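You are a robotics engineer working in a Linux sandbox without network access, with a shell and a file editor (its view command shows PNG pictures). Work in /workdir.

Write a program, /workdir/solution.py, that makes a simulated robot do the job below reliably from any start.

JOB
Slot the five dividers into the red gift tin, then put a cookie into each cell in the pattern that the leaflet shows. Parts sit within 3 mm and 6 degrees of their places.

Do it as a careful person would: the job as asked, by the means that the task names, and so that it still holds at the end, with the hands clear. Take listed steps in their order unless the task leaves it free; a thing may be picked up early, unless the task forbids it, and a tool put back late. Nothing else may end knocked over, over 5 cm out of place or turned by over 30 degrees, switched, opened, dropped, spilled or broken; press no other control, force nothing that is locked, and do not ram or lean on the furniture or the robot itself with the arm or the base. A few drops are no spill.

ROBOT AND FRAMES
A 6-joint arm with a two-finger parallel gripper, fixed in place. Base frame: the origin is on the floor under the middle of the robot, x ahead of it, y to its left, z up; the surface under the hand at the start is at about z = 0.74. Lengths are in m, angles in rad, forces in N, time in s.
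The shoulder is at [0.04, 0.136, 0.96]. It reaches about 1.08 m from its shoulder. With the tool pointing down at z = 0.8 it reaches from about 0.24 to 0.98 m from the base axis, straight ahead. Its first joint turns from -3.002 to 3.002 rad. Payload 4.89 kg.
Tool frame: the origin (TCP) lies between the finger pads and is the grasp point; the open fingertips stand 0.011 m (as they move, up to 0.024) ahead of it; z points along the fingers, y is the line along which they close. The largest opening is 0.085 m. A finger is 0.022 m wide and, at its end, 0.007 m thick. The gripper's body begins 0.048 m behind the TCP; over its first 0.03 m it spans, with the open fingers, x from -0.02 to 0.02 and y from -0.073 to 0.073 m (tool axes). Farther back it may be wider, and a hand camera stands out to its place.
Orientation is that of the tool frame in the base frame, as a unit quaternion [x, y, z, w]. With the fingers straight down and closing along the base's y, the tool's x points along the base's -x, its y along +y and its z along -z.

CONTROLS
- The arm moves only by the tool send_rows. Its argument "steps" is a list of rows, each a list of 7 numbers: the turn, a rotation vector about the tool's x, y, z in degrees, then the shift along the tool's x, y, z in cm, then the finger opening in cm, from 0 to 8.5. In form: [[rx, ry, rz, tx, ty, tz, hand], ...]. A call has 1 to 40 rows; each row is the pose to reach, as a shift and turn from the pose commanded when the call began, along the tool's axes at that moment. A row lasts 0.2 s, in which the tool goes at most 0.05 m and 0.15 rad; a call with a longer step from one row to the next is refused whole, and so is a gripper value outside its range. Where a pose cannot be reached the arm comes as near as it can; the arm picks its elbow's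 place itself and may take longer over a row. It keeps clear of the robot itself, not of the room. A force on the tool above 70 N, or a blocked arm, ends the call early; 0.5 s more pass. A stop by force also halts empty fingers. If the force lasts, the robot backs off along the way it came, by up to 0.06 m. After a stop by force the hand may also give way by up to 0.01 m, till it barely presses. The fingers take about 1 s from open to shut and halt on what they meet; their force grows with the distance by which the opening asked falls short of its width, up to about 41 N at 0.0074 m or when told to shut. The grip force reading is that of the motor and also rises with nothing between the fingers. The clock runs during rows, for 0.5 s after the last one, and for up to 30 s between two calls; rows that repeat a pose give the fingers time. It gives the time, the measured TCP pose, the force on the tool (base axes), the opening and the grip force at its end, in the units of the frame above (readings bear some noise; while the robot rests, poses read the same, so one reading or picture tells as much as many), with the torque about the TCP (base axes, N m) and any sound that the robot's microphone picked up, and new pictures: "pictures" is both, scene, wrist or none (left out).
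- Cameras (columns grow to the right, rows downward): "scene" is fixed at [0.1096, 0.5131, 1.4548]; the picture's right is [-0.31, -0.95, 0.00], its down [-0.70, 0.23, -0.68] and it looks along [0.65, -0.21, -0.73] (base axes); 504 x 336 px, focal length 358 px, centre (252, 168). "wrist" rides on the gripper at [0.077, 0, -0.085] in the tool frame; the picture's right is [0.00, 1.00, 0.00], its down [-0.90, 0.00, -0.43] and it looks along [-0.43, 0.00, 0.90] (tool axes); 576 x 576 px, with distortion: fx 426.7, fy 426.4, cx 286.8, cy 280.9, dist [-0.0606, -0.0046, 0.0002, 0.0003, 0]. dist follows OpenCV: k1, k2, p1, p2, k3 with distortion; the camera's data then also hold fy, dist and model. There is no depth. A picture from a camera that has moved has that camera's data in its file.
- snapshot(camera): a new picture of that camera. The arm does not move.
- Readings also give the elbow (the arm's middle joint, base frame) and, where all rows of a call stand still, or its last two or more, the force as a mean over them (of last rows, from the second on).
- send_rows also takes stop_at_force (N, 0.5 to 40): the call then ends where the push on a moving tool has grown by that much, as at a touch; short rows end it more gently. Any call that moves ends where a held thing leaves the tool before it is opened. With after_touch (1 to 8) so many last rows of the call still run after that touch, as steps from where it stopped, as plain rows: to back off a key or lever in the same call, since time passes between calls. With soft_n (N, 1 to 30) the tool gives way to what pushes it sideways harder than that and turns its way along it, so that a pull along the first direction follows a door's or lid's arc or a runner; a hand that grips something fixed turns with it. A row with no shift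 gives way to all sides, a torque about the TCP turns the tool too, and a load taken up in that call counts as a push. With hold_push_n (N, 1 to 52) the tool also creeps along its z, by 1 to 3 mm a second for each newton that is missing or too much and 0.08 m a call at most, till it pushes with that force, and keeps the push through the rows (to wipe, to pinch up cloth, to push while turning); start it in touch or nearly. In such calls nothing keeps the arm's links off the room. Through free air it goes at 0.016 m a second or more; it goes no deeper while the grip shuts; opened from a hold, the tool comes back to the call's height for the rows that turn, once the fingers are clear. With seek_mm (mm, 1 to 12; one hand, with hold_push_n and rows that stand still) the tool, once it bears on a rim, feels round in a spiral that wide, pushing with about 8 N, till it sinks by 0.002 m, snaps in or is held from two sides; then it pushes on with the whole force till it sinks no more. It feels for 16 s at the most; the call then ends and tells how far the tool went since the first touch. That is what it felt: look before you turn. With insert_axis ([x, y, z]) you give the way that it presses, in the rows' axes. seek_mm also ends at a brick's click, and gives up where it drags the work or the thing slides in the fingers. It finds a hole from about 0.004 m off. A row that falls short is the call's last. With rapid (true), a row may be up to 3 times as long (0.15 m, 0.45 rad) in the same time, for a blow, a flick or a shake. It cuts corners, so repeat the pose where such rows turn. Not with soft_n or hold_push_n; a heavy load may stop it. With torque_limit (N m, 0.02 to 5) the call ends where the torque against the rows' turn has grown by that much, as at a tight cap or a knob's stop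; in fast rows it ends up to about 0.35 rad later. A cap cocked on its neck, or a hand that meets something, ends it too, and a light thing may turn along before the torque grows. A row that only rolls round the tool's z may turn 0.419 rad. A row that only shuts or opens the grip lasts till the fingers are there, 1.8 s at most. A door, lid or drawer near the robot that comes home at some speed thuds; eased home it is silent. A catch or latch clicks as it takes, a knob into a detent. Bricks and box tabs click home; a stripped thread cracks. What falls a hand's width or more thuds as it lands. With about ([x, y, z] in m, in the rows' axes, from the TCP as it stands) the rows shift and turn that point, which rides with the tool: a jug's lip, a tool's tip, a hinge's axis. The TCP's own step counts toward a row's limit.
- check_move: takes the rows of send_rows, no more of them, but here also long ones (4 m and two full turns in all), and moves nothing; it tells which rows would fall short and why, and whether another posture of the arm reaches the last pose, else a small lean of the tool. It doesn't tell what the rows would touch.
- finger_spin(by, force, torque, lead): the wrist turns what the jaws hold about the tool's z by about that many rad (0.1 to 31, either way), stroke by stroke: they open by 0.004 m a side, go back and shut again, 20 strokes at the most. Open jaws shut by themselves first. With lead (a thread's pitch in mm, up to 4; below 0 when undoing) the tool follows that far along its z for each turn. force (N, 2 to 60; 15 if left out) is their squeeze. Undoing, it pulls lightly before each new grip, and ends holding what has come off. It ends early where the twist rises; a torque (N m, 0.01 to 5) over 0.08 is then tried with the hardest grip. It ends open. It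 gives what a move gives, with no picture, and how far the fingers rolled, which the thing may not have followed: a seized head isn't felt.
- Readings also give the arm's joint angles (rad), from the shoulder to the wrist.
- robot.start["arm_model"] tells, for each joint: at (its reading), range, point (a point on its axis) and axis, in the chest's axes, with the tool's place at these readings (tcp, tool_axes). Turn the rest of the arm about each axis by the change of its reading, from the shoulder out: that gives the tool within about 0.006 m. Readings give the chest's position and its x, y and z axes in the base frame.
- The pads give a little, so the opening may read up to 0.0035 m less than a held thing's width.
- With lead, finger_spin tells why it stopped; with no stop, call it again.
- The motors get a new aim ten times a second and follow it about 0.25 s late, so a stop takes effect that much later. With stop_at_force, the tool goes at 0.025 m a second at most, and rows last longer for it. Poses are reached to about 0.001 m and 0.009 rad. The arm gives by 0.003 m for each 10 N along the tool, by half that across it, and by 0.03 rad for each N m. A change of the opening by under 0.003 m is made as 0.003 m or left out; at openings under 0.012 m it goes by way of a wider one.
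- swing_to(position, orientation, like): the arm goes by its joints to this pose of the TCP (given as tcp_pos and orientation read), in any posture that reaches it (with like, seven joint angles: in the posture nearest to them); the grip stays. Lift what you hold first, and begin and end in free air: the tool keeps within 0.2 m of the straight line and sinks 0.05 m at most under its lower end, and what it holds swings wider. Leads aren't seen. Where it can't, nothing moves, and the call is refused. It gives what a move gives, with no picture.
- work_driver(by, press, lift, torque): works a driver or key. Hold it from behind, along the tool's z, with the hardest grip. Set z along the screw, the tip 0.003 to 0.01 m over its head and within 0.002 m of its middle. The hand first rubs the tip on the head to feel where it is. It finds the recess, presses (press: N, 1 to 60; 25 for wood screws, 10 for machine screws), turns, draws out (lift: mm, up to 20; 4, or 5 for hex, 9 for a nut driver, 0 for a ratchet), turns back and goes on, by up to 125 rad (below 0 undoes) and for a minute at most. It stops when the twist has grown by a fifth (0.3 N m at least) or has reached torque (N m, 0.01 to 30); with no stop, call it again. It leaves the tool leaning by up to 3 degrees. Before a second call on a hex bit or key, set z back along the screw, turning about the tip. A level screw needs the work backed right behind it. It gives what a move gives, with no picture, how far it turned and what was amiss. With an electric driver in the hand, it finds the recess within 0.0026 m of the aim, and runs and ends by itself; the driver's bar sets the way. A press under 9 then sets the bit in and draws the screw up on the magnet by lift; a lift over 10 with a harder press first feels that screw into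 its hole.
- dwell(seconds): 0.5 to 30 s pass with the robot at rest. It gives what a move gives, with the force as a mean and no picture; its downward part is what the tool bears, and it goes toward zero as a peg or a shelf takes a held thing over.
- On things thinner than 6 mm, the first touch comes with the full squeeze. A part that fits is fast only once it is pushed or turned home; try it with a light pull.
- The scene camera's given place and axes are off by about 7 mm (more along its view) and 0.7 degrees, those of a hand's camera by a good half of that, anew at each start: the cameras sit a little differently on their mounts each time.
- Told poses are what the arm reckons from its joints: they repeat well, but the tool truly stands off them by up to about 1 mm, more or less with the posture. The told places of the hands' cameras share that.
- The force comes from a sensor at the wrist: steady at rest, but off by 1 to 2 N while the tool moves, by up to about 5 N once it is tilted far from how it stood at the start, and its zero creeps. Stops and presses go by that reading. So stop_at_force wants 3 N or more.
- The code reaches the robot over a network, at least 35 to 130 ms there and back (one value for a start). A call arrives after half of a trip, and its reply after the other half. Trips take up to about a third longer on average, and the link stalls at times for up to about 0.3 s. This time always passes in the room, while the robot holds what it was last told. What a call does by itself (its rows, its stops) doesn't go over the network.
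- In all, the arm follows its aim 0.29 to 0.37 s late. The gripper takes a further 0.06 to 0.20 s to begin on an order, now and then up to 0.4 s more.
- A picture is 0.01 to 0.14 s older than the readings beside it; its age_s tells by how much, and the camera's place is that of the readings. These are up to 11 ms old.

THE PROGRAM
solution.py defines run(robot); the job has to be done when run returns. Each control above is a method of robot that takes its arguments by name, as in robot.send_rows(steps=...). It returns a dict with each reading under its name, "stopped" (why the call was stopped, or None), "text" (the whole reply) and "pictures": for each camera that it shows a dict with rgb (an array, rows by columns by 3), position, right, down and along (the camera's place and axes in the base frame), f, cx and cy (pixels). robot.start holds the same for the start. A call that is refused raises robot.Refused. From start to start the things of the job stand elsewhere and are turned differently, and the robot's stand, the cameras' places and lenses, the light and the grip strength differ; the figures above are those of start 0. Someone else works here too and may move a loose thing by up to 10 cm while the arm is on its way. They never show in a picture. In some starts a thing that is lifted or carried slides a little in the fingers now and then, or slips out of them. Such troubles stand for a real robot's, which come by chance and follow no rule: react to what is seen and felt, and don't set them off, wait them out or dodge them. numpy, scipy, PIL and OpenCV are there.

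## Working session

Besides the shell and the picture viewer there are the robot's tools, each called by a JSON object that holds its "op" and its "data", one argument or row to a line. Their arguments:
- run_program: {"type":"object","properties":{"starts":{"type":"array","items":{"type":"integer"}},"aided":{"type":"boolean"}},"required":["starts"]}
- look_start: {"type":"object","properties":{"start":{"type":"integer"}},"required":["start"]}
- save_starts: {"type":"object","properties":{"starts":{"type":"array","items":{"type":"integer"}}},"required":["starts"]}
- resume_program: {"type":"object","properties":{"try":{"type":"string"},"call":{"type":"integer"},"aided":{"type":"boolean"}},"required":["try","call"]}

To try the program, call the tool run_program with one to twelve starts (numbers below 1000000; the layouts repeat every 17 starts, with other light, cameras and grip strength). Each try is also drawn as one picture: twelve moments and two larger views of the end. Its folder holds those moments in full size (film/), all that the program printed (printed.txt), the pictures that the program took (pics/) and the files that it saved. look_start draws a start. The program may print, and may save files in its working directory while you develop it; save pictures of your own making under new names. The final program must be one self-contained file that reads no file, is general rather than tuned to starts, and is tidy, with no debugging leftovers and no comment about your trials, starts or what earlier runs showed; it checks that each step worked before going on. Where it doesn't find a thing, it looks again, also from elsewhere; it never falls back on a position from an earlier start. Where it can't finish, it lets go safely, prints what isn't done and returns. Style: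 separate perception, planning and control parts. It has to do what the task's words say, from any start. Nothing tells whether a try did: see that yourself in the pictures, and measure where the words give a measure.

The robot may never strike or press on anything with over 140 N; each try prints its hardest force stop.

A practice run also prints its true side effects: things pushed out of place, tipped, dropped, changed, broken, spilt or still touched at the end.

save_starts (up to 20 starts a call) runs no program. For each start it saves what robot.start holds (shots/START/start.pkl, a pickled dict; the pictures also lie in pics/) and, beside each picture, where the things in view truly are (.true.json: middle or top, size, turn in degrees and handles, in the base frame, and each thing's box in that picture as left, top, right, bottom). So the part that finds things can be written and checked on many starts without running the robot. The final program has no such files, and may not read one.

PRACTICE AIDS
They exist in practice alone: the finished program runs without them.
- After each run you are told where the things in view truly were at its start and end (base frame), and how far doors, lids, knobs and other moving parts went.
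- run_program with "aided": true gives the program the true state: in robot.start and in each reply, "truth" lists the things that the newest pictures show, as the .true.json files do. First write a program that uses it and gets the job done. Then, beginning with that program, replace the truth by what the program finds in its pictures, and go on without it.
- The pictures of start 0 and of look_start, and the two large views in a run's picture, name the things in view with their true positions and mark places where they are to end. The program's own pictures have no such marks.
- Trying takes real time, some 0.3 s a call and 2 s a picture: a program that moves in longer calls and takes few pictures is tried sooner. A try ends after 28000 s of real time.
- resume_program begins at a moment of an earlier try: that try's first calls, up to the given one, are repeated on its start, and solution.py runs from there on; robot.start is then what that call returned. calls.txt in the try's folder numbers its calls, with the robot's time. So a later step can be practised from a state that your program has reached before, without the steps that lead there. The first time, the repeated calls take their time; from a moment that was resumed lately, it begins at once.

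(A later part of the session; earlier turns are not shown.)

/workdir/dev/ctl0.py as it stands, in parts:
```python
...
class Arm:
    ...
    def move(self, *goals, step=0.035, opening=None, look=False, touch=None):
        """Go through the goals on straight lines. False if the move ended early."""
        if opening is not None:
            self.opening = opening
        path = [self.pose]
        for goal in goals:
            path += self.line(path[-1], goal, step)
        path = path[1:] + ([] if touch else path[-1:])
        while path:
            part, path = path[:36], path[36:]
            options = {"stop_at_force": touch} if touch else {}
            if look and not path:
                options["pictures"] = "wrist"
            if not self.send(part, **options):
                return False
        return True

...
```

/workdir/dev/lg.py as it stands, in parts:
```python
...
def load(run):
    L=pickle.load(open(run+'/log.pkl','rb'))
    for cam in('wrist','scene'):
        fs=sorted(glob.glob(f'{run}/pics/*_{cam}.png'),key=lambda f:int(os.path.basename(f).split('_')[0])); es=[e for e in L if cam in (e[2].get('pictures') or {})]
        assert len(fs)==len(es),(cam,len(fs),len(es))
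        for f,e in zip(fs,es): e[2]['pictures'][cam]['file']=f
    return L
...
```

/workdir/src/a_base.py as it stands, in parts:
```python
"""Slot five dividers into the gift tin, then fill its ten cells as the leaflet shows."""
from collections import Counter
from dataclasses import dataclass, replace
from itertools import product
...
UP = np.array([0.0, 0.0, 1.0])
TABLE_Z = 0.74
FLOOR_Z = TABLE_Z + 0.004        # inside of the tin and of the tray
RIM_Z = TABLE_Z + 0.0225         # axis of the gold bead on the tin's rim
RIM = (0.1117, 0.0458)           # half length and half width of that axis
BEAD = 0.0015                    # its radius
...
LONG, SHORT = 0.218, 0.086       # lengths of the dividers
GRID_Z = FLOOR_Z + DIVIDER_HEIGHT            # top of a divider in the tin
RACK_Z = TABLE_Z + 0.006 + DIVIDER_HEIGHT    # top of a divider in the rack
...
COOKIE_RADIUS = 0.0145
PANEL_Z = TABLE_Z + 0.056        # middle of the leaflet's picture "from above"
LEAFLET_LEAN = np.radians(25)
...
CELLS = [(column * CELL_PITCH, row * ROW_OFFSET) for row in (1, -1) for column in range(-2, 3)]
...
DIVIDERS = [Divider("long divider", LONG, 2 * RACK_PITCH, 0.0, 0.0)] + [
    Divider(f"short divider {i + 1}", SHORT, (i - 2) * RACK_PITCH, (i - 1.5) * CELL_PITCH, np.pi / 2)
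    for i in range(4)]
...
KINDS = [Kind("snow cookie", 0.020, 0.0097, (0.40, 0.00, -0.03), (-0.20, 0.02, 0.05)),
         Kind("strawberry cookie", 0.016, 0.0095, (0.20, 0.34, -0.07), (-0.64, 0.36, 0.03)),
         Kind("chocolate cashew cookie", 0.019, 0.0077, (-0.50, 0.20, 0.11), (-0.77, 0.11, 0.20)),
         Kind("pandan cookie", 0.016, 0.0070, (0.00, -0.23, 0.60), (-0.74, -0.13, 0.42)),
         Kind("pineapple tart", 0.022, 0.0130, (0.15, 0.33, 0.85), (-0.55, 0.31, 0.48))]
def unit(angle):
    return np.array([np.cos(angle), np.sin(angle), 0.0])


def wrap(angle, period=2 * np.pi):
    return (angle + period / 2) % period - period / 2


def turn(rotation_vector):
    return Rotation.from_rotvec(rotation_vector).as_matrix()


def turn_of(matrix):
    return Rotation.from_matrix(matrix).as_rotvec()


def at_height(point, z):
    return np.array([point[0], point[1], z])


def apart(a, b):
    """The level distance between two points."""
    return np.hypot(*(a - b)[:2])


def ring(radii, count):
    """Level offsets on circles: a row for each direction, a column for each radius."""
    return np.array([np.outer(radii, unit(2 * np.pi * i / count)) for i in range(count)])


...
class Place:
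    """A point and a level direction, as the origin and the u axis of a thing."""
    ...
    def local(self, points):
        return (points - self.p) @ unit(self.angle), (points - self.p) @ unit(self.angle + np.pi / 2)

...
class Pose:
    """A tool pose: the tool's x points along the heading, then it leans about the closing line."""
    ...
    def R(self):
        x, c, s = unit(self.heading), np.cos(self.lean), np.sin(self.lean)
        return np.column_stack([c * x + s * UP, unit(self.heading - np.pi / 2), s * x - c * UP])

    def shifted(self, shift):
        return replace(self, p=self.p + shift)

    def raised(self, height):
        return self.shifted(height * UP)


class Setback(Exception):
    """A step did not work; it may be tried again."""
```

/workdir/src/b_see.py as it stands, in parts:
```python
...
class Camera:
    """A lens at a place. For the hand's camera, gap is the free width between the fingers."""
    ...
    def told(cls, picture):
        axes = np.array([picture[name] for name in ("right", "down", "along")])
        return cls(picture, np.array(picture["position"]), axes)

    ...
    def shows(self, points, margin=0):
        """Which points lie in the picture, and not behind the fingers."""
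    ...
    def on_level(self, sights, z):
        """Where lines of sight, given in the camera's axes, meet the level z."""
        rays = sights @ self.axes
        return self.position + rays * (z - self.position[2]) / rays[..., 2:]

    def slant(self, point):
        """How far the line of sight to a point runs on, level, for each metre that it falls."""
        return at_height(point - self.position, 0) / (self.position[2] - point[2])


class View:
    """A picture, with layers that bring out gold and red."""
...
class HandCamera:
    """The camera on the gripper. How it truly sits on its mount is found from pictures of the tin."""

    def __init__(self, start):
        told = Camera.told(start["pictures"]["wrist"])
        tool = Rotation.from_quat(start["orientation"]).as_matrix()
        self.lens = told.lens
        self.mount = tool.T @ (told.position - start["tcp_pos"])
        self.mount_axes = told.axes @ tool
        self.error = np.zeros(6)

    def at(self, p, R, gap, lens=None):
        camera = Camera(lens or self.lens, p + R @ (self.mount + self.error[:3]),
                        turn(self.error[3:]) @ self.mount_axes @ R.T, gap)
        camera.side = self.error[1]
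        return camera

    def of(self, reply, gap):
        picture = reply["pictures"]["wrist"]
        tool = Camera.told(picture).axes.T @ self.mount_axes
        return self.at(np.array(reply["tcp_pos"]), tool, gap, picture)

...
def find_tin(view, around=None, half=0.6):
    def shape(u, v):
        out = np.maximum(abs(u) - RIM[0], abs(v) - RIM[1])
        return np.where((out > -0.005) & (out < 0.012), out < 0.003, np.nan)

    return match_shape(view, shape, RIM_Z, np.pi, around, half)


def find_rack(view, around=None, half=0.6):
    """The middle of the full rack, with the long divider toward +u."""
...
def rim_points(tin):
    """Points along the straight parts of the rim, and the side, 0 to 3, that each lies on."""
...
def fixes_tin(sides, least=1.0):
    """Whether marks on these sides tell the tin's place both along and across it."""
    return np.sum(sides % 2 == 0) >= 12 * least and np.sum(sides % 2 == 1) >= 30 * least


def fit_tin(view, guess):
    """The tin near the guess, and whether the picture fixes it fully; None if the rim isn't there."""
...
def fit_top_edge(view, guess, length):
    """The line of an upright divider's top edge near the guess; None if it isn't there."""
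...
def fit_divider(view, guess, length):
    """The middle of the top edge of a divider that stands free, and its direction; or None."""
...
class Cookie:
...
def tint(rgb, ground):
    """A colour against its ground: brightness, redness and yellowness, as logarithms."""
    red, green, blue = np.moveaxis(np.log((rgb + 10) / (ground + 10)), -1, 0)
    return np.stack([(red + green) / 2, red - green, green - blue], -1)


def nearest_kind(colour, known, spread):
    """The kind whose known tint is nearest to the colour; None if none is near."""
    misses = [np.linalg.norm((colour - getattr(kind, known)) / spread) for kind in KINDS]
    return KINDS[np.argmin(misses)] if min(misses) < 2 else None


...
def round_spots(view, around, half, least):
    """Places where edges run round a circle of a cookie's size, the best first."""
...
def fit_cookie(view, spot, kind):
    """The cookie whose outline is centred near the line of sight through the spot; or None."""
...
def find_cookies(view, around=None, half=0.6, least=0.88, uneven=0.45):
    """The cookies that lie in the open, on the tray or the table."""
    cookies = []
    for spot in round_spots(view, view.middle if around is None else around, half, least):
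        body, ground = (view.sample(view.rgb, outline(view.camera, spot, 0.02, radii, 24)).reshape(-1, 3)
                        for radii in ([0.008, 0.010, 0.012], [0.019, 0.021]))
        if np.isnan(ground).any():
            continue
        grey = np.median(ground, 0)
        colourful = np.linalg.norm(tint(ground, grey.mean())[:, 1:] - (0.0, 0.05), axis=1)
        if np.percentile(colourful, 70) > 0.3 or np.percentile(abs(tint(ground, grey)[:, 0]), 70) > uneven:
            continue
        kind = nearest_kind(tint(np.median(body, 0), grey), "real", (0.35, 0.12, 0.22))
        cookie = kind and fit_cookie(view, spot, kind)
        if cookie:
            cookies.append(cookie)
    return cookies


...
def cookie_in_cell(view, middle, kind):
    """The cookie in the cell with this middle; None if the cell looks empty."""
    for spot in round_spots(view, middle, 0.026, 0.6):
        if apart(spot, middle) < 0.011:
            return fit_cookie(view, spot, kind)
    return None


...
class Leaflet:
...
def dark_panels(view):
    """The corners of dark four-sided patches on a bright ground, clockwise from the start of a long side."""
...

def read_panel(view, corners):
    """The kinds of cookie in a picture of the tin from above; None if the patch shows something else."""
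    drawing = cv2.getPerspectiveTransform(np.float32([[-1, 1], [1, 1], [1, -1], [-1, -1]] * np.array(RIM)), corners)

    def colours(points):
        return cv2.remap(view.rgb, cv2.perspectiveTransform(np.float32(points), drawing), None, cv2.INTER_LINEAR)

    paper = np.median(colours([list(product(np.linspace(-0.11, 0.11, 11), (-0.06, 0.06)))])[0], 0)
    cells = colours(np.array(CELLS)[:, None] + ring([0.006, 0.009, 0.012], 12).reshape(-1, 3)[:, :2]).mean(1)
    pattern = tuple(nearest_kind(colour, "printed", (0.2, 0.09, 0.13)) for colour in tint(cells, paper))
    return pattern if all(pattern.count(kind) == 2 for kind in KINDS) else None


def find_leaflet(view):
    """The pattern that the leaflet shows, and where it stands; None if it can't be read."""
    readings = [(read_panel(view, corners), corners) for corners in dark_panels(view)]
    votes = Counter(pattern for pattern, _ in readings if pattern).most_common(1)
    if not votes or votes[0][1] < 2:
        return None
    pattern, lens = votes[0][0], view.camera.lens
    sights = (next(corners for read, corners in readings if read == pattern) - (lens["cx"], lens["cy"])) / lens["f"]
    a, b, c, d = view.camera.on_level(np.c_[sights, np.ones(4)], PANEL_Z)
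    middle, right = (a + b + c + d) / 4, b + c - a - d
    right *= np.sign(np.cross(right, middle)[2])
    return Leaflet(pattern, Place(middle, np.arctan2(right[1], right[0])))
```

```bash
cd /workdir; python - <<'E'
s=open('src/b_see.py').read()
s=s.replace('''    """The kind whose known tint is nearest to the colour; None if none is near."""
    misses = [np.linalg.norm((colour - getattr(kind, known)) / spread) for kind in KINDS]
    return KINDS[np.argmin(misses)] if min(misses) < 2 else None
''','''    """The kind whose known tint is nearest to the colour, None if none is near; and how far off it is."""
    misses = [np.linalg.norm((colour - getattr(kind, known)) / spread) for kind in KINDS]
    return KINDS[np.argmin(misses)] if min(misses) < 2 else None, min(misses)
''')
s=s.replace('kind = nearest_kind(tint(np.median(body','kind, _ = nearest_kind(tint(np.median(body')
a=s.index('def read_panel'); 
s=s[:a]+'''def read_panel(view, corners):
    """The kinds of cookie in a picture of the tin from above, and how badly their colours fit."""
    drawing = cv2.getPerspectiveTransform(np.float32([[-1, 1], [1, 1], [1, -1], [-1, -1]] * np.array(RIM)), corners)

    def colours(points):
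        return cv2.remap(view.rgb, cv2.perspectiveTransform(np.float32(points), drawing), None, cv2.INTER_LINEAR)

    paper = np.median(colours([list(product(np.linspace(-0.11, 0.11, 11), (-0.06, 0.06)))])[0], 0)
    cells = colours(np.array(CELLS)[:, None] + ring([0.006, 0.009, 0.012], 12).reshape(-1, 3)[:, :2]).mean(1)
    pattern, misses = zip(*(nearest_kind(colour, "printed", (0.2, 0.09, 0.13)) for colour in tint(cells, paper)))
    return pattern, sum(misses) if all(pattern.count(kind) == 2 for kind in KINDS) else np.inf


def find_leaflet(view):
    """The pattern that the leaflet shows, and where it stands; None if it can't be read."""
    readings = [(*read_panel(view, corners), corners) for corners in dark_panels(view)]
    pattern, miss, corners = min(readings, key=lambda reading: reading[1], default=(None, np.inf, None))
    if miss > len(CELLS):
        return None
    lens = view.camera.lens
    a, b, c, d = view.camera.on_level(np.c_[(corners - (lens["cx"], lens["cy"])) / lens["f"], np.ones(4)], PANEL_Z)
    middle, right = (a + b + c + d) / 4, b + c - a - d
    right *= np.sign(np.cross(right, middle)[2])
    return Leaflet(pattern, Place(middle, np.arctan2(right[1], right[0])))


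'''
open('src/b_see.py','w').write(s)
s=open('src/a_base.py').read().replace('from collections import Counter\n',''); open('src/a_base.py','w').write(s)
E
cat > src/c_plan.py <<'E'
# ======================================================================================
# Planning
# ======================================================================================

FINGER_HALF_WIDTH = 0.011
TRAVEL_Z = TABLE_Z + 0.10        # the TCP's least height on its way from one thing to another
LEANS = np.radians([0, 5, -5, 9, -9, 14, -14, 20, -20, 26, -26, 32])
HEADINGS = np.radians(np.arange(0, 360, 15))
# Outer points of the camera, the gripper's body and the wrist, in the tool's axes.
HAND = np.array([(0.10, 0.03, -0.085), (0.10, -0.03, -0.085),
                 *product((-0.03, 0.03), (-0.075, 0.075), [-0.05]),
                 *product((-0.06, 0.06), (-0.06, 0.06), [-0.2])])


class Space:
    """Where the tool may go: within the arm's reach, and clear of the leaflet."""

    def __init__(self, start):
        model = start["arm_model"]
        point, axis = np.array(model["point"]), np.array(model["axis"])
        self.shoulder = at_height(point[0], 0.0) + start["chest position"]
        self.side = (point[5] - point[0]) @ axis[1]
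        self.wrist = abs((point[6] - point[5]) @ axis[5])
        self.hand = (model["tcp"] - point[5]) @ axis[6]
        links = [point[3] - point[1], point[4] - point[3]]
        self.length = sum(np.linalg.norm(np.cross(link, axis[1])) for link in links)
        self.roll_limit = model["range"][6][1]
        self.leaflet = None

    def azimuth(self, pose):
        """The direction of the arm's plane at this pose."""
        x, y, _ = pose.p - self.hand * pose.R[:, 2] - self.shoulder
        return np.arctan2(y, x) - np.arcsin(min(1.0, self.side / np.hypot(x, y)))

    def roll(self, pose):
        """The heading from the arm's plane, 0 to 2 pi: the last joint can't pass these ends."""
        return (pose.heading - self.azimuth(pose)) % (2 * np.pi)

    def swing(self, a, b):
        """The change of heading from a to b, the way round that the last joint allows."""
        return self.roll(b) - self.roll(a) + self.azimuth(b) - self.azimuth(a)

    def spare(self, pose):
        """How much farther the arm could stretch, and how much farther its last joint could turn."""
        x, _, z = pose.R.T
        normal = unit(self.azimuth(pose) + np.pi / 2)
        outward = np.cross(z, normal)
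        outward /= np.linalg.norm(outward)
        forearm_end = pose.p - self.hand * z - self.wrist * outward - self.side * normal
        return (self.length - np.linalg.norm(forearm_end - self.shoulder),
                self.roll_limit - np.arccos(np.clip(-x @ outward, -1, 1)))

    def clearance(self, pose):
        """The distance from the hand to the leaflet's sheet, which leans away from the reader."""
        if self.leaflet is None:
            return np.inf
        points = pose.p + HAND @ pose.R.T
        u, v = self.leaflet.local(points)
        before = (points[:, 2] - PANEL_Z) * np.sin(LEAFLET_LEAN) - v * np.cos(LEAFLET_LEAN)
        beside = np.maximum(u - 0.09, -0.39 - u)
        return np.hypot(before.clip(0), beside.clip(0)).min()

    def allows(self, *poses, margin=0.008):
        return all(stretch > margin and twist > 15 * margin and self.clearance(pose) > 0.025 + margin
                   for pose in poses for stretch, twist in [self.spare(pose)])

    def line(self, a, b, step):
        """Poses from a to b, at most a step and a row's turn apart."""
        swing = self.swing(a, b)
        count = np.ceil(max(np.linalg.norm(b.p - a.p) / step, np.hypot(swing, b.lean - a.lean) / 0.13, 1))
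        return [Pose(a.p + t * (b.p - a.p), a.heading + t * swing, a.lean + t * (b.lean - a.lean))
                for t in np.arange(1, count + 1) / count]

    def drawn_in(self, pose):
        """The pose, drawn toward the robot as far as its reach and the leaflet require."""
        inward = -at_height(pose.p, 0) / apart(pose.p, 0)
        for _ in range(60):
            if self.spare(pose)[0] > 0.003 and self.clearance(pose) > 0.025:
                break
            pose = pose.shifted(0.003 * inward)
        return pose

    def route(self, a, b):
        """Poses that lead from a up, across and down to b."""
        over_a, over_b = (pose.raised(max(0.0, TRAVEL_Z - pose.p[2])) for pose in (a, b))
        return [over_a, *map(self.drawn_in, self.line(over_a, over_b, 0.033)), b]


@dataclass(frozen=True)
class Hold:
    """How the fingers hold a part: their lean, and where their tips are from the part's own point."""
    lean: float
    along: float
    above: float
    tips: float          # how far the tips stand ahead of the TCP

    def pose(self, point, heading):
        above = self.above + FINGER_HALF_WIDTH * abs(np.sin(self.lean))
        pose = Pose(point + self.along * unit(heading) + above * UP, heading, self.lean)
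        return pose.shifted(-self.tips * pose.R[:, 2])

    def on(self, edge, heading):
        """The pose on a divider with this top edge, the way round that is nearest to the heading."""
        return self.pose(edge.p, heading + wrap(edge.angle - heading, np.pi))


def seat_of(divider, tin):
    """Where the divider's top edge belongs."""
    return Place(at_height(tin.at(divider.in_tin), GRID_Z), tin.angle + divider.turn)


def cell_of(index, tin):
    return at_height(tin.at(*CELLS[index]), FLOOR_Z)


def over_cell(index, tin):
    """Where a cookie's foot is when the fingertips that hold it stand just above the dividers."""
    return at_height(cell_of(index, tin), GRID_Z - 0.001)


class Planner:
    """Chooses poses to look from, to grip and to let go."""

    def __init__(self, space, camera):
        self.space, self.camera = space, camera

    def strain(self, pose):
        """A cost for leaning, for coming near the leaflet and for turning the last joint far."""
        return (4 * abs(pose.lean) + 10 * max(0.0, 0.07 - self.space.clearance(pose))
                + 0.05 * abs(self.space.roll(pose) - np.pi))

    def look_down(self, target, distance, heading, lean=0.0, keep=0.2, sights=(5, 13, 21)):
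        """A pose whose camera sees the target from as near overhead as can be, close to the heading."""
        options = []
        for turned, leaned, sight in product(np.radians(np.arange(-180, 180, 20)), LEANS, np.radians(sights)):
            pose = Pose(target, heading + turned, leaned)
            pose = pose.shifted(-pose.R @ (self.camera.mount + distance * np.array([-np.sin(sight), 0, np.cos(sight)])))
            cost = abs(leaned - sight) + keep * abs(turned) + 0.5 * abs(leaned - lean)
            options.append((cost, pose.raised(max(0.0, TRAVEL_Z - 0.01 - pose.p[2]))))
        for _, pose in sorted(options, key=lambda option: option[0]):
            if self.space.allows(pose):
                return pose
        raise Setback("there is no place to look from")

    def calibration_poses(self, tin):
        """Poses that see the tin from several sides and distances."""
        outward = self.space.azimuth(Pose(tin.p, 0.0))
        return [self.look_down(tin.p, distance, outward + roll, keep=1.5, sights=(12, 20, 28, 36))
                for roll, distance in ((5.3, 0.21), (4.2, 0.17), (3.1, 0.27), (2.1, 0.17), (1.0, 0.21))]

    def vantage(self, near, gap, serves):
        """The pose nearest to this one, turned alike, whose camera serves the purpose."""
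        shifts = np.array(list(product(np.arange(-6, 5) * 0.02, np.arange(-3, 4) * 0.02, np.arange(8) * 0.02)))
        for u, v, up in shifts[np.argsort(np.linalg.norm(shifts * (1, 1.5, 1), axis=1))]:
            pose = near.shifted(u * unit(near.heading) + v * unit(near.heading + np.pi / 2) + up * UP)
            if serves(self.camera.at(pose.p, pose.R, gap)) and self.space.allows(pose):
                return pose
        raise Setback("there is no place to look from")

    def look_at_tin(self, near, tin):
        points, sides = rim_points(tin)
        return self.vantage(near, 0.0, lambda camera: fixes_tin(sides[camera.shows(points, 30)], 1.6))

    def look_at_divider(self, near, gap, edge, length):
        ends = edge.at(np.array([-1, 1]) * (length / 2 + 0.014))
        return self.vantage(near, gap, lambda camera: camera.shows(ends, 5).all())

    def move_divider(self, divider, edge, tin):
        """The hold, and the poses in the rack and in the tin. A short one is held beside the crossing."""
        seat, options = seat_of(divider, tin), []
        offsets = (0.0,) if divider.length == LONG else (-0.02, 0.02)
        for lean, along, first, second in product(LEANS, offsets, (0, np.pi), (0, np.pi)):
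            hold = Hold(lean, along, -0.014, 0.024)
            take, put = hold.pose(edge.p, edge.angle + first), hold.pose(seat.p, seat.angle + second)
            if self.space.allows(take, take.raised(0.06), put, put.raised(0.06)):
                cost = self.strain(take) + self.strain(put) + 0.1 * abs(self.space.swing(take, put)) + 10 * along
                options.append((cost, hold, take, put))
        if not options:
            raise Setback(f"the {divider.name} can't be brought to its place")
        return min(options, key=lambda option: option[0])[1:]

    def finger_room(self, cookie, heading, others, tin):
        """How far the open fingers round this cookie stay from other cookies and from the tin."""
        fingers = Place(cookie.p, heading).at(np.array([[-0.012], [0.0], [0.012]]), np.array([-0.034, -0.021, 0.021, 0.034]))
        u, v = tin.local(fingers)
        return min([np.maximum(abs(u) - RIM[0], abs(v) - RIM[1]).min() - BEAD] + [
            np.linalg.norm(fingers - other.p, axis=-1).min() - COOKIE_RADIUS for other in others])

    def move_cookie(self, cookie, others, index, tin, blocked):
        """The hold, and the poses at the cookie and over its cell. Blocked poses met something before."""
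        points, _ = rim_points(tin)
        take_costs = [100 * max(0.0, 0.008 - self.finger_room(cookie, heading, others, tin)) + sum(
            2 * np.cos(heading - pose.heading) ** 2 for pose in blocked if apart(pose.p, cookie.p) < 0.02)
            for heading in HEADINGS]
        options = []
        for lean in LEANS:
            if options and min(option[0] for option in options) < 8 * abs(lean):
                break
            hold = Hold(lean, 0.0, 0.003, 0.022)
            takes, puts = [], []
            for heading, cost in zip(HEADINGS, take_costs):
                take, put = hold.pose(cookie.p, heading), hold.pose(over_cell(index, tin), heading + tin.angle)
                if self.space.allows(take, take.raised(0.07)):
                    takes.append((cost + self.strain(take), self.space.roll(take), take))
                if self.space.allows(put, put.raised(0.04)):
                    in_view = self.camera.at(put.p, put.R, 0.0).shows(points).sum()
                    puts.append((self.strain(put) + 0.4 * max(0.0, 1 - in_view / 70), self.space.roll(put), put))
            options += [(a + b + 0.1 * abs(roll_a - roll_b), hold, take, put)
                        for (a, roll_a, take), (b, roll_b, put) in product(takes, puts)]
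        if not options:
            raise Setback(f"the {cookie.kind.name} can't be brought to its cell")
        return min(options, key=lambda option: option[0])[1:]


E
cat > src/d_act.py <<'E'
# ======================================================================================
# Control: the arm
# ======================================================================================

class Arm:
    """Moves the tool through poses in the base frame, keeping track of the pose last commanded."""

    def __init__(self, robot, space):
        self.robot, self.space = robot, space
        self.read(robot.start)
        self.aim_p, self.aim_R = self.p, self.R
        self.readings = 1            # how many readings the commanded pose has been checked against
        self.opening = 0.085

    def read(self, reply):
        self.reply = reply
        self.p = np.array(reply["tcp_pos"])
        self.R = Rotation.from_quat(reply["orientation"]).as_matrix()

    @property
    def pose(self):
        x, y, _ = self.aim_R.T
        return Pose(self.aim_p, np.arctan2(y[1], y[0]) + np.pi / 2, np.arcsin(x[2]))

    def send(self, path, **options):
        """One call through these poses. Gives the reason why it was stopped, if it was."""
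        rows = [[*np.degrees(turn_of(self.aim_R.T @ pose.R)), *(100 * self.aim_R.T @ (pose.p - self.aim_p)),
                 100 * self.opening] for pose in path]
        before, end = self.pose, path[-1]
        self.read(self.robot.send_rows(steps=np.array(rows).tolist(), **options))
        if self.reply["stopped"]:
            passed = [pose for a, b in zip([before] + path, path) for pose in self.space.line(a, b, 0.0005)]
            end = min(passed, key=lambda pose: np.linalg.norm(pose.p - self.p) + 0.05 * np.linalg.norm(pose.R - self.R))
            self.readings = 0
        miss_p, miss_R = self.p - end.p, turn_of(self.R @ end.R.T)
        if "stop_at_force" in options:
            gain = 0.0
        else:
            astray = np.linalg.norm(miss_p) > 0.003 or np.linalg.norm(miss_R) > 0.03
            self.readings = 1 if astray else min(self.readings + 1, 5)
            gain = 1 / self.readings
        self.aim_p, self.aim_R = end.p + gain * miss_p, turn(gain * miss_R) @ end.R
        return self.reply["stopped"]

    def move(self, *goals, step=0.036, opening=None, pictures=None):
        """Go through the goals in free air and come to rest."""
        self.opening = self.opening if opening is None else opening
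        path = [self.pose]
        for goal in goals:
            path += self.space.line(path[-1], goal, step)
        path = path[1:] + path[-1:]
        while path:
            part, path = path[:38], path[38:]
            if self.send(part, **({"pictures": pictures} if pictures and not path else {})):
                raise Setback(self.reply["stopped"])

    def travel(self, goal, **options):
        self.move(*self.space.route(self.pose, goal), **options)

    def feel(self, goal, force, **options):
        """Go slowly toward the goal, till the push grows by this force. Gives the height left to go."""
        self.send(self.space.line(self.pose, goal, 0.005), stop_at_force=force, **options)
        return self.p[2] - goal.p[2]

    def grip(self, opening):
        """Move the fingers alone. Gives the opening that they reach."""
        self.opening = opening
        self.read(self.robot.send_rows(steps=[[0, 0, 0, 0, 0, 0, 100 * opening]] * 3))
        return self.reply["opening"]


# ======================================================================================
# Control: the job
# ======================================================================================

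TRIES = 5
DIVIDER_OPEN, DIVIDER_FREE = 0.020, 0.014
COOKIE_OPEN, COOKIE_SHUT, COOKIE_FREE = 0.042, 0.027, 0.036   # shut just enough: cookies are brittle


@dataclass(frozen=True, eq=False)
class Load:
    """What the fingers hold: where it was taken, the opening that shows it's there, and one that frees it."""
    taken: Pose
    width: float
    free: float


class Job:
    def __init__(self, robot):
        self.robot = robot
        self.space = Space(robot.start)
        self.camera = HandCamera(robot.start)
        self.plan = Planner(self.space, self.camera)
        self.arm = Arm(robot, self.space)
        self.load = None
        self.pattern = self.tin = self.rack = self.tray = None
        self.cookies, self.blocked = [], []
        self.dividers_left, self.cells_left = list(DIVIDERS), list(range(len(CELLS)))

    # ---------------------------------------------------------------- looking

    def view(self):
        """The wrist picture of the last move."""
        reply = self.arm.reply
        return View(self.camera.of(reply, 0.0 if self.load else reply["opening"]))

    def look(self, pose, **options):
        self.arm.travel(pose, pictures="wrist", **options)
        return self.view()

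    def scene(self):
        return View(Camera.told(self.robot.snapshot(camera="scene")["pictures"]["scene"]))

    def overviews(self):
        """Pictures of the whole table: the fixed camera's, then more as the arm moves aside."""
        scene = self.scene()
        yield scene
        for turned in (0.0, 0.35, -0.35, 0.8, -0.8):
            bearing = np.arctan2(scene.middle[1], scene.middle[0]) + turned
            yield self.look(Pose(at_height(0.6 * unit(bearing), TABLE_Z + 0.33), bearing + np.pi))
            yield self.scene()

    def search(self, find, name):
        for view in self.overviews():
            found = find(view)
            if found is not None:
                return found
        raise Setback(f"the {name} was not found")

    def survey(self):
        leaflet = self.search(find_leaflet, "leaflet's pattern")
        self.pattern, self.space.leaflet = leaflet.pattern, leaflet.place
        self.rack = self.search(find_rack, "rack")
        self.tray = self.search(find_tray, "tray of cookies")

    def calibrate(self):
        """Find the tin, and from it how the hand's camera sits."""
        tin = self.search(find_tin, "tin")
        poses, replies = self.plan.calibration_poses(tin), []
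        for pose in poses:
            self.arm.travel(pose, opening=0.085, pictures="wrist")
            replies.append(self.arm.reply)
        tin = find_tin(View(self.camera.of(replies[2], 0.085)), tin.p, 0.25)
        self.tin = tin and self.camera.calibrate(replies, tin)
        if self.tin is None:
            raise Setback("the pictures of the tin don't agree")

    def locate_rack(self):
        view = self.look(self.plan.look_down(self.rack.p, 0.28, self.rack.angle + np.pi / 2), opening=0.085)
        rack = find_rack(view, self.rack.p, 0.22)
        if rack is None or apart(rack.p, self.rack.p) > 0.05:
            self.rack = self.search(find_rack, "rack")
            raise Setback("the rack was not where it had been seen")
        self.rack = rack

    def track_tin(self, view):
        """Update the tin's place from this picture. Tells if the rim is there, and if that fixes it fully."""
        tin, fixed = fit_tin(view, self.tin)
        self.tin = tin or self.tin
        return tin is not None, fixed

    def sight_tin(self, near):
        """Measure the tin afresh from close to the pose that near() gives; seek it if it has gone."""
        for attempt in range(TRIES):
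            view = self.look(self.plan.look_at_tin(near().raised(0.02 * (attempt % 2)), self.tin))
            if self.track_tin(view)[1]:
                return
            if attempt % 2 == 0:
                tin = self.search(lambda view: find_tin(view, self.tin.p, 0.3), "tin")
                view = self.look(self.plan.look_down(tin.p, 0.27, self.arm.pose.heading, keep=0.05))
                tin = find_tin(view, tin.p, 0.25) or tin
                self.tin = Place(tin.p, self.tin.angle + wrap(tin.angle - self.tin.angle, np.pi))
                self.track_tin(view)
        raise Setback("the tin's rim was not made out")

    def approach_tin(self, goal, hover):
        """Bring the tool to goal(), a pose that depends on the tin's place, and see that the tin has stayed."""
        for _ in range(TRIES):
            self.sight_tin(lambda: goal().raised(hover))
            aim = goal()
            if not self.space.allows(aim, margin=0.002):
                break
            self.arm.travel(aim.raised(0.012))
            self.arm.move(aim, step=0.006, pictures="wrist")
            if self.track_tin(self.view())[0] and apart(goal().p, aim.p) < 0.0015:
                return
        raise Setback("the tin was not where the hand could meet it")

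    # ---------------------------------------------------------------- holding

    def holds(self):
        return self.load is not None and self.arm.reply["opening"] > self.load.width

    def take(self, load, shut, name):
        self.load = load
        self.arm.grip(shut)
        if not self.holds():
            raise Setback(f"the fingers missed the {name}")

    def release(self):
        self.arm.grip(self.load.free)
        self.load = None

    def let_go(self):
        """Put back what the fingers hold, and rise."""
        if self.holds():
            taken = self.load.taken
            self.arm.move(self.arm.pose.raised(max(0.0, TRAVEL_Z - self.arm.p[2])), step=0.01)
            self.arm.travel(taken.raised(0.03))
            self.arm.feel(taken.raised(-0.002), 12 if self.arm.opening == 0 else 5)
        if self.load:
            self.release()
        self.arm.move(self.arm.pose.raised(max(0.0, TRAVEL_Z - self.arm.p[2])), step=0.015)

    def persist(self, step, *arguments):
        """Do a step, again if need be. False if it would not work."""
        for _ in range(TRIES):
            try:
                self.let_go() if self.load or self.arm.p[2] < TRAVEL_Z - 0.02 else None
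                step(*arguments)
                return True
            except Setback as setback:
                print("Setback:", setback)
        return False

    # ---------------------------------------------------------------- dividers

    def sight_divider(self, divider):
        """Measure the divider in the rack from above, and choose how to move it."""
        edge = Place(at_height(self.rack.at(divider.in_rack), RACK_Z), self.rack.angle + np.pi / 2)
        hold, take, put = self.plan.move_divider(divider, edge, self.tin)
        for attempt in range(3):
            near = hold.on(edge, take.heading).raised(0.05 + 0.015 * attempt)
            view = self.look(self.plan.look_at_divider(near, DIVIDER_OPEN, edge, divider.length), opening=DIVIDER_OPEN)
            guess, found = edge, fit_divider(view, edge, divider.length)
            edge = found or edge
            if found and abs(guess.local(found.p)[1]) < 0.003:
                return hold, hold.on(edge, take.heading), put
        raise Setback(f"the {divider.name} was not seen in the rack")

    def press_home(self, pose):
        """Press on a divider's top edge with shut fingers. Gives how high it still stands."""
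        self.arm.move(pose.raised(0.015), opening=0.0)
        high = self.arm.feel(pose.raised(-0.008), 10) - 0.008
        self.arm.move(pose.raised(0.03), step=0.015)
        return high

    def slot_in(self, divider):
        hold, take, put = self.sight_divider(divider)
        self.arm.travel(take.raised(0.022))
        if self.arm.feel(take, 8) > 0.003:
            raise Setback(f"the fingers met something at the {divider.name}")
        self.take(Load(take, 0.0013, DIVIDER_FREE), 0.0, divider.name)
        self.arm.move(take.raised(0.03), step=0.01)

        def seated():
            return hold.on(seat_of(divider, self.tin), put.heading)

        self.approach_tin(lambda: seated().raised(0.042), 0.02)
        high = self.arm.feel(seated().raised(-0.01), 10) - 0.01
        if high > 0.007 or not self.holds():
            raise Setback(f"the {divider.name} stuck {1000 * high:.0f} mm short of its seat")
        self.release()
        self.arm.move(seated().raised(0.06), step=0.02, pictures="wrist")
        view = self.view()
        self.track_tin(view)
        seat = seat_of(divider, self.tin)
        edge = fit_top_edge(view, seat, divider.length)
        in_line = edge and abs(seat.local(edge.at(np.array([-0.5, 0.5]) * divider.length))[1]).max() < 0.002
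        if abs(high) > 0.0015 or not in_line:
            high = self.press_home(replace(hold, along=0.0, above=0.0).on(seat, put.heading))
            print("pressed", high, in_line)
        self.dividers_left.remove(divider)

    # ---------------------------------------------------------------- cookies

    def note_cookies(self, view, around, half):
        """Replace what is known of the cookies in this picture by what it shows."""
        seen = [cookie for cookie in find_cookies(view, around, half) if self.may_lie_at(cookie.p)]
        self.cookies = seen + [cookie for cookie in self.cookies if not (
            any(apart(cookie.p, other.p) < 0.025 for other in seen)
            or apart(cookie.p, around) < half - 0.03 and view.camera.shows(cookie.p + ring([0.03], 8)).all())]

    def may_lie_at(self, point):
        """Whether a loose cookie can be at this point: not in the tin, nor printed on the leaflet."""
        u, v = self.tin.local(point)
        right, back = self.space.leaflet.local(point)
        return (abs(u) > RIM[0] or abs(v) > RIM[1]) and not (-0.39 < right < 0.09 and back > -0.02)

    def known(self, kind):
        return [cookie for cookie in self.cookies if cookie.kind is kind]

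    def seek_cookies(self, kind, around):
        """Look from higher up, then over the whole table, till a cookie of this kind is seen."""
        for centre in (around, self.tray):
            if not self.known(kind):
                view = self.look(self.plan.look_down(centre, 0.33, self.arm.pose.heading, sights=(18, 26)), opening=0.085)
                self.note_cookies(view, centre, 0.25)
        if not self.known(kind):
            self.cookies += self.search(lambda view: [
                cookie for cookie in find_cookies(view, self.tray, 0.45, 0.95, 0.2)
                if cookie.kind is kind and self.may_lie_at(cookie.p)] or None, kind.name)

    def choose_cookie(self, index):
        """Of the cookies of the right kind, the one that is as far out among them as the cell among its like."""
        kind, cell = self.pattern[index], cell_of(index, self.tin)
        nearer = sum(apart(cell_of(other, self.tin), 0) < apart(cell, 0)
                     for other in self.cells_left if self.pattern[other] is kind)
        cookies = sorted(self.known(kind), key=lambda cookie: apart(cookie.p, 0))
        return cookies[min(nearer, len(cookies) - 1)]

    def sight_cookie(self, index):
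        """Measure a cookie for this cell from close above, and choose how to move it."""
        kind, around = self.pattern[index], self.tray

        def moves(cookie):
            others = [other for other in self.cookies if other is not cookie]
            return self.plan.move_cookie(cookie, others, index, self.tin, self.blocked)

        for _ in range(TRIES):
            self.seek_cookies(kind, around)
            guess = self.choose_cookie(index)
            around, (_, take, _) = guess.p, moves(guess)
            pose = self.plan.look_down(around + kind.waist * UP, 0.17, take.heading, take.lean)
            self.note_cookies(self.look(pose, opening=COOKIE_OPEN), around, 0.15)
            for cookie in self.known(kind):
                if cookie is not guess and apart(cookie.p, around) < 0.015:
                    return cookie, *moves(cookie)
            self.cookies = [cookie for cookie in self.cookies if cookie is not guess]
        raise Setback(f"no {kind.name} was seen from close by")

    def fill(self, index):
        cookie, hold, take, put = self.sight_cookie(index)
        kind = cookie.kind
        self.arm.travel(take.raised(0.028))
        if self.arm.feel(take, 5, pictures="wrist") > 0.002:
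            self.blocked.append(take)
            raise Setback(f"the fingers met something at the {kind.name}")
        still = fit_cookie(self.view(), cookie.p + kind.waist * UP, kind)
        if not any(apart(spot, cookie.p) < 0.006 for spot in round_spots(self.view(), cookie.p, 0.03, 0.65)):
            raise Setback(f"the {kind.name} has been moved")
        self.cookies.remove(cookie)
        self.take(Load(take, COOKIE_SHUT + 0.0007, COOKIE_FREE), COOKIE_SHUT, kind.name)
        self.arm.move(take.raised(0.02), step=0.01)
        self.approach_tin(lambda: hold.pose(over_cell(index, self.tin), put.heading), 0.04)
        if not self.holds():
            raise Setback(f"the {kind.name} has left the fingers")
        self.release()
        self.cells_left.remove(index)
        view = self.look(self.plan.look_down(cell_of(index, self.tin) + kind.waist * UP, 0.17, put.heading, put.lean))
        self.track_tin(view)
        middle = cell_of(index, self.tin)
        found = cookie_in_cell(view, middle, kind)
        print(kind.name, round(np.degrees(put.lean)), still and np.round(1000 * (still.p - cookie.p))[:2], found and np.round(1000 * (found.p - middle), 1)[:2])

    # ---------------------------------------------------------------- the whole

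    def work(self):
        if not all(self.persist(step) for step in (self.survey, self.calibrate, self.locate_rack)):
            return
        if not all(self.persist(self.slot_in, divider) for divider in DIVIDERS):
            return
        for index in range(len(CELLS)):
            self.persist(self.fill, index)

    def withdraw(self):
        self.let_go()
        pose = self.arm.pose
        inward = -at_height(pose.p, 0) / apart(pose.p, 0)
        self.arm.travel(self.space.drawn_in(Pose(at_height(pose.p, TABLE_Z + 0.25) + 0.1 * inward, pose.heading)))

    def undone(self):
        return [divider.name for divider in self.dividers_left] + [f"cell {index + 1}" for index in self.cells_left]


def run(robot):
    job = Job(robot)
    for step in (job.work, job.withdraw):
        try:
            step()
        except (Setback, robot.Refused) as error:
            print("Stopped:", error)
    print("Not done: " + ", ".join(job.undone()) if job.undone() else "The dividers and the cookies are in place.")
E
cat > dev/rec.py <<'E'


import pickle as _pk, sys as _sys
class _Rec:
    def __init__(s,r):
        s._r=r; s.Refused=r.Refused; s.start=r.start; s.log=[('start',{},s._slim(r.start),'',{})]
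    def _slim(s,d):
        e=dict(d); e.pop('text',None)
        if e.get('pictures'): e['pictures']={k:{a:b for a,b in v.items() if a!='rgb'} for k,v in e['pictures'].items()}
        return e
    def __getattr__(s,n):
        f=getattr(s._r,n)
        def g(**k):
            fr=_sys._getframe(1); names=[]; job=None; path=None
            while fr and fr.f_code.co_name!='run':
                names.append(fr.f_code.co_name)
                if fr.f_code.co_name=='send': path=fr.f_locals['path']
                if isinstance(fr.f_locals.get('self'),Job): job=fr.f_locals['self']
                fr=fr.f_back
            st={}
            if job:
                st=dict(err=job.camera.error.copy(),tin=job.tin and (job.tin.p,job.tin.angle),goal=path and (path[-1].p,path[-1].heading,path[-1].lean),
                        cookies=[(c.kind.name,c.p) for c in job.cookies],nd=len(job.dividers_left),cells=list(job.cells_left),load=job.load is not None)
            d=f(**k); s.log.append((n,k,s._slim(d),'/'.join(x for x in names[::-1] if x not in('work','persist','<genexpr>','send')),st)); return d
        return g
_run=run
def run(robot):
    r=_Rec(robot)
    try: _run(r)
    finally: _pk.dump(r.log,open('log.pkl','wb'))
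E
cat > /tmp/b.py <<'E'
import sys,time; sys.path.insert(0,'dev')
from lg import *
exec(''.join(open(f'src/{f}.py').read() for f in('a_base','b_see','c_plan','d_act')))
for s in range(17):
    S=pickle.load(open(f'shots/{s}/start.pkl','rb')); v=View(Camera.told(S['pictures']['scene']))
    T=json.load(open(f'shots/{s}/pics/000_scene.true.json'))['things']
    t0=time.time(); lf=find_leaflet(v); sp=Space(S); sp.leaflet=lf.place; pl=Planner(sp,HandCamera(S))
    tin=Place(at_height(T[0]['centre'],RIM_Z),np.radians(T[0]['yaw']))
    D=lambda a:round(np.degrees(a))
    o=f'{s} lf {D(lf.place.angle)} cal '+' '.join(f'{D(sp.roll(p))}/{D(p.lean)}/{pl.camera.at(p.p,p.R,.085).shows(rim_points(tin)[0]).sum()}' for p in pl.calibration_poses(tin))
    rk=Place(at_height(np.mean([t['centre'] for t in T[1:6]],0),RACK_Z),-np.pi/4); o+=' div'
    for d in DIVIDERS:
        e=Place(rk.at(d.in_rack),np.pi/4); h,a,b=pl.move_divider(d,e,tin); l=pl.look_at_divider(a.raised(.05),.02,e,d.length); l2=pl.look_at_tin(b.raised(.062),tin)
        o+=f' {D(h.lean)}{"+" if h.along>0 else ""}({100*np.linalg.norm(l.p-a.raised(.05).p):.0f},{100*np.linalg.norm(l2.p-b.raised(.062).p):.0f})'
    cks=[Cookie(k,at_height(t['centre'],FLOOR_Z)) for t in T for k in KINDS if k.name==t['name']]; o+=' ck'; left=list(range(10))
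    for i in range(10):
        k=lf.pattern[i]; nearer=sum(apart(cell_of(j,tin),0)<apart(cell_of(i,tin),0) for j in left if lf.pattern[j] is k); cs=sorted([c for c in cks if c.kind is k],key=lambda c:apart(c.p,0)); c=cs[min(nearer,len(cs)-1)]; cks.remove(c); left.remove(i)
        h,a,b=pl.move_cookie(c,cks,i,tin,[]); l=pl.look_down(c.p+.01*UP,.17,a.heading,a.lean); l2=pl.look_at_tin(b.raised(.04),tin); l3=pl.look_down(cell_of(i,tin)+.01*UP,.17,b.heading,b.lean)
        sl=lambda l,p:np.linalg.norm(pl.camera.at(l.p,l.R,0).slant(p))
        o+=f' {k.name[:2]}{D(h.lean)}' if h.lean or max(sl(l,c.p),sl(l3,cell_of(i,tin)))>.3 else ''
        if max(sl(l,c.p),sl(l3,cell_of(i,tin)))>.3: o+=f'[{sl(l,c.p):.1f},{sl(l3,cell_of(i,tin)):.1f}]'
    print(o,round(time.time()-t0))
E
python /tmp/b.py
```

```text
0 lf -43 cal 297/9/280 235/9/192 178/9/258 126/9/266 64/9/215 div 0(4,2) 0(0,0) 0(0,0) 0(0,0) 0(0,0) ck 1
1 lf -46 cal 298/9/219 235/9/205 178/9/280 126/9/204 63/9/244 div -5(4,4) 0(0,0) 0(0,0) 0(0,0) 0(0,0) ck pa-5[0.3,0.0] pa-5 1
2 lf -58 cal 298/9/280 235/9/194 178/9/259 126/9/265 63/9/216 div -14(4,4) 0(0,0) 0(0,0) 0(0,0) 5(0,0) ck 1
3 lf -33 cal 298/9/280 235/9/189 178/9/272 126/9/257 63/9/222 div -14(4,4) 0(0,0) 0(0,0) 0(0,0) 5(0,0) ck 1
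4 lf -52 cal 297/9/231 235/9/233 178/9/239 127/9/197 64/9/274 div 0(4,2) 0(0,0) 0(0,0) 0(0,0) 0(0,0) ck 1
5 lf -33 cal 297/9/264 234/9/202 178/9/238 127/9/221 65/9/235 div 0(4,2) 0(0,0) 0(0,0) 0(0,0) 0(0,0) ck 1
6 lf -50 cal 298/9/273 235/9/193 178/5/242 126/9/242 63/9/227 div 0(4,2) 0(0,0) 0(0,0) 0(0,0) 0(0,0) ck 1
7 lf -52 cal 298/9/218 235/9/220 178/9/277 126/9/204 63/9/274 div -14(4,4) 0(0,0) 0(0,0) 0(0,0) 5(0,0) ck 1
8 lf -40 cal 299/9/219 241/-9/197 177/-9/280 120/-9/200 62/9/249 div -5(4,4) 0(0,0) 0(0,0) 0(0,0) 5(0,0) ck sn-5[0.0,0.3] st-5[0.0,0.3] ch-5 pa-9[0.1,0.5] pi-14[0.0,0.7] sn-5 1
9 lf -40 cal 297/9/280 235/9/192 178/9/265 126/9/273 64/9/218 div 0(4,2) 0(0,0) 0(0,0) 0(0,0) 0(0,0) ck 1
10 lf -38 cal 298/9/217 235/9/194 178/0/280 125/9/194 63/9/218 div 0(4,2) 0(0,0) 0(0,0) 0(0,0) 0(0,0) ck 1
11 lf -40 cal 298/9/248 237/5/210 178/0/237 125/9/215 63/9/243 div 0(4,2) 0(0,0) 0(0,0) 0(0,0) 32+(0,6) ck pa-14[0.6,0.2] pi-9[0.2,0.5] pa-14[0.4,0.0] st-5[0.3,0.2] sn-9[0.1,0.5] 1
12 lf -61 cal 297/9/219 235/9/220 178/9/279 126/9/204 64/9/273 div 0(4,2) 0(0,0) 0(0,0) 0(0,0) 0(0,0) ck 1
13 lf -58 cal 297/9/223 235/9/255 178/9/241 126/9/191 64/9/279 div 0(4,2) 0(0,0) 0(0,0) 0(0,0) 0(0,0) ck 1
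14 lf -49 cal 298/9/276 238/0/203 178/-5/276 125/9/228 63/9/219 div -5(4,4) 0(0,0) 0(0,0) 0(0,0) 0+(0,3) ck pa-5[0.3,0.2] pi-5[0.0,0.3] st-5[0.2,0.3] sn-14[0.0,0.4] 1
15 lf -32 cal 298/9/254 235/9/209 178/9/239 126/9/216 64/9/240 div 0(4,2) 0(0,0) 0(0,0) 0(0,0) 0(0,0) ck 1
16 lf -49 cal 299/9/219 243/-14/198 177/-9/280 117/-14/223 62/9/252 div -14(4,4) 5(0,0) 5(0,0) 0(0,0) 5(0,0) ck sn-9 st-5[0.0,0.3] pi-20[0.0,0.6] pa-14[0.1,0.4] ch-9[0.0,0.5] st-5 sn-5[0.0,0.3] 1
```

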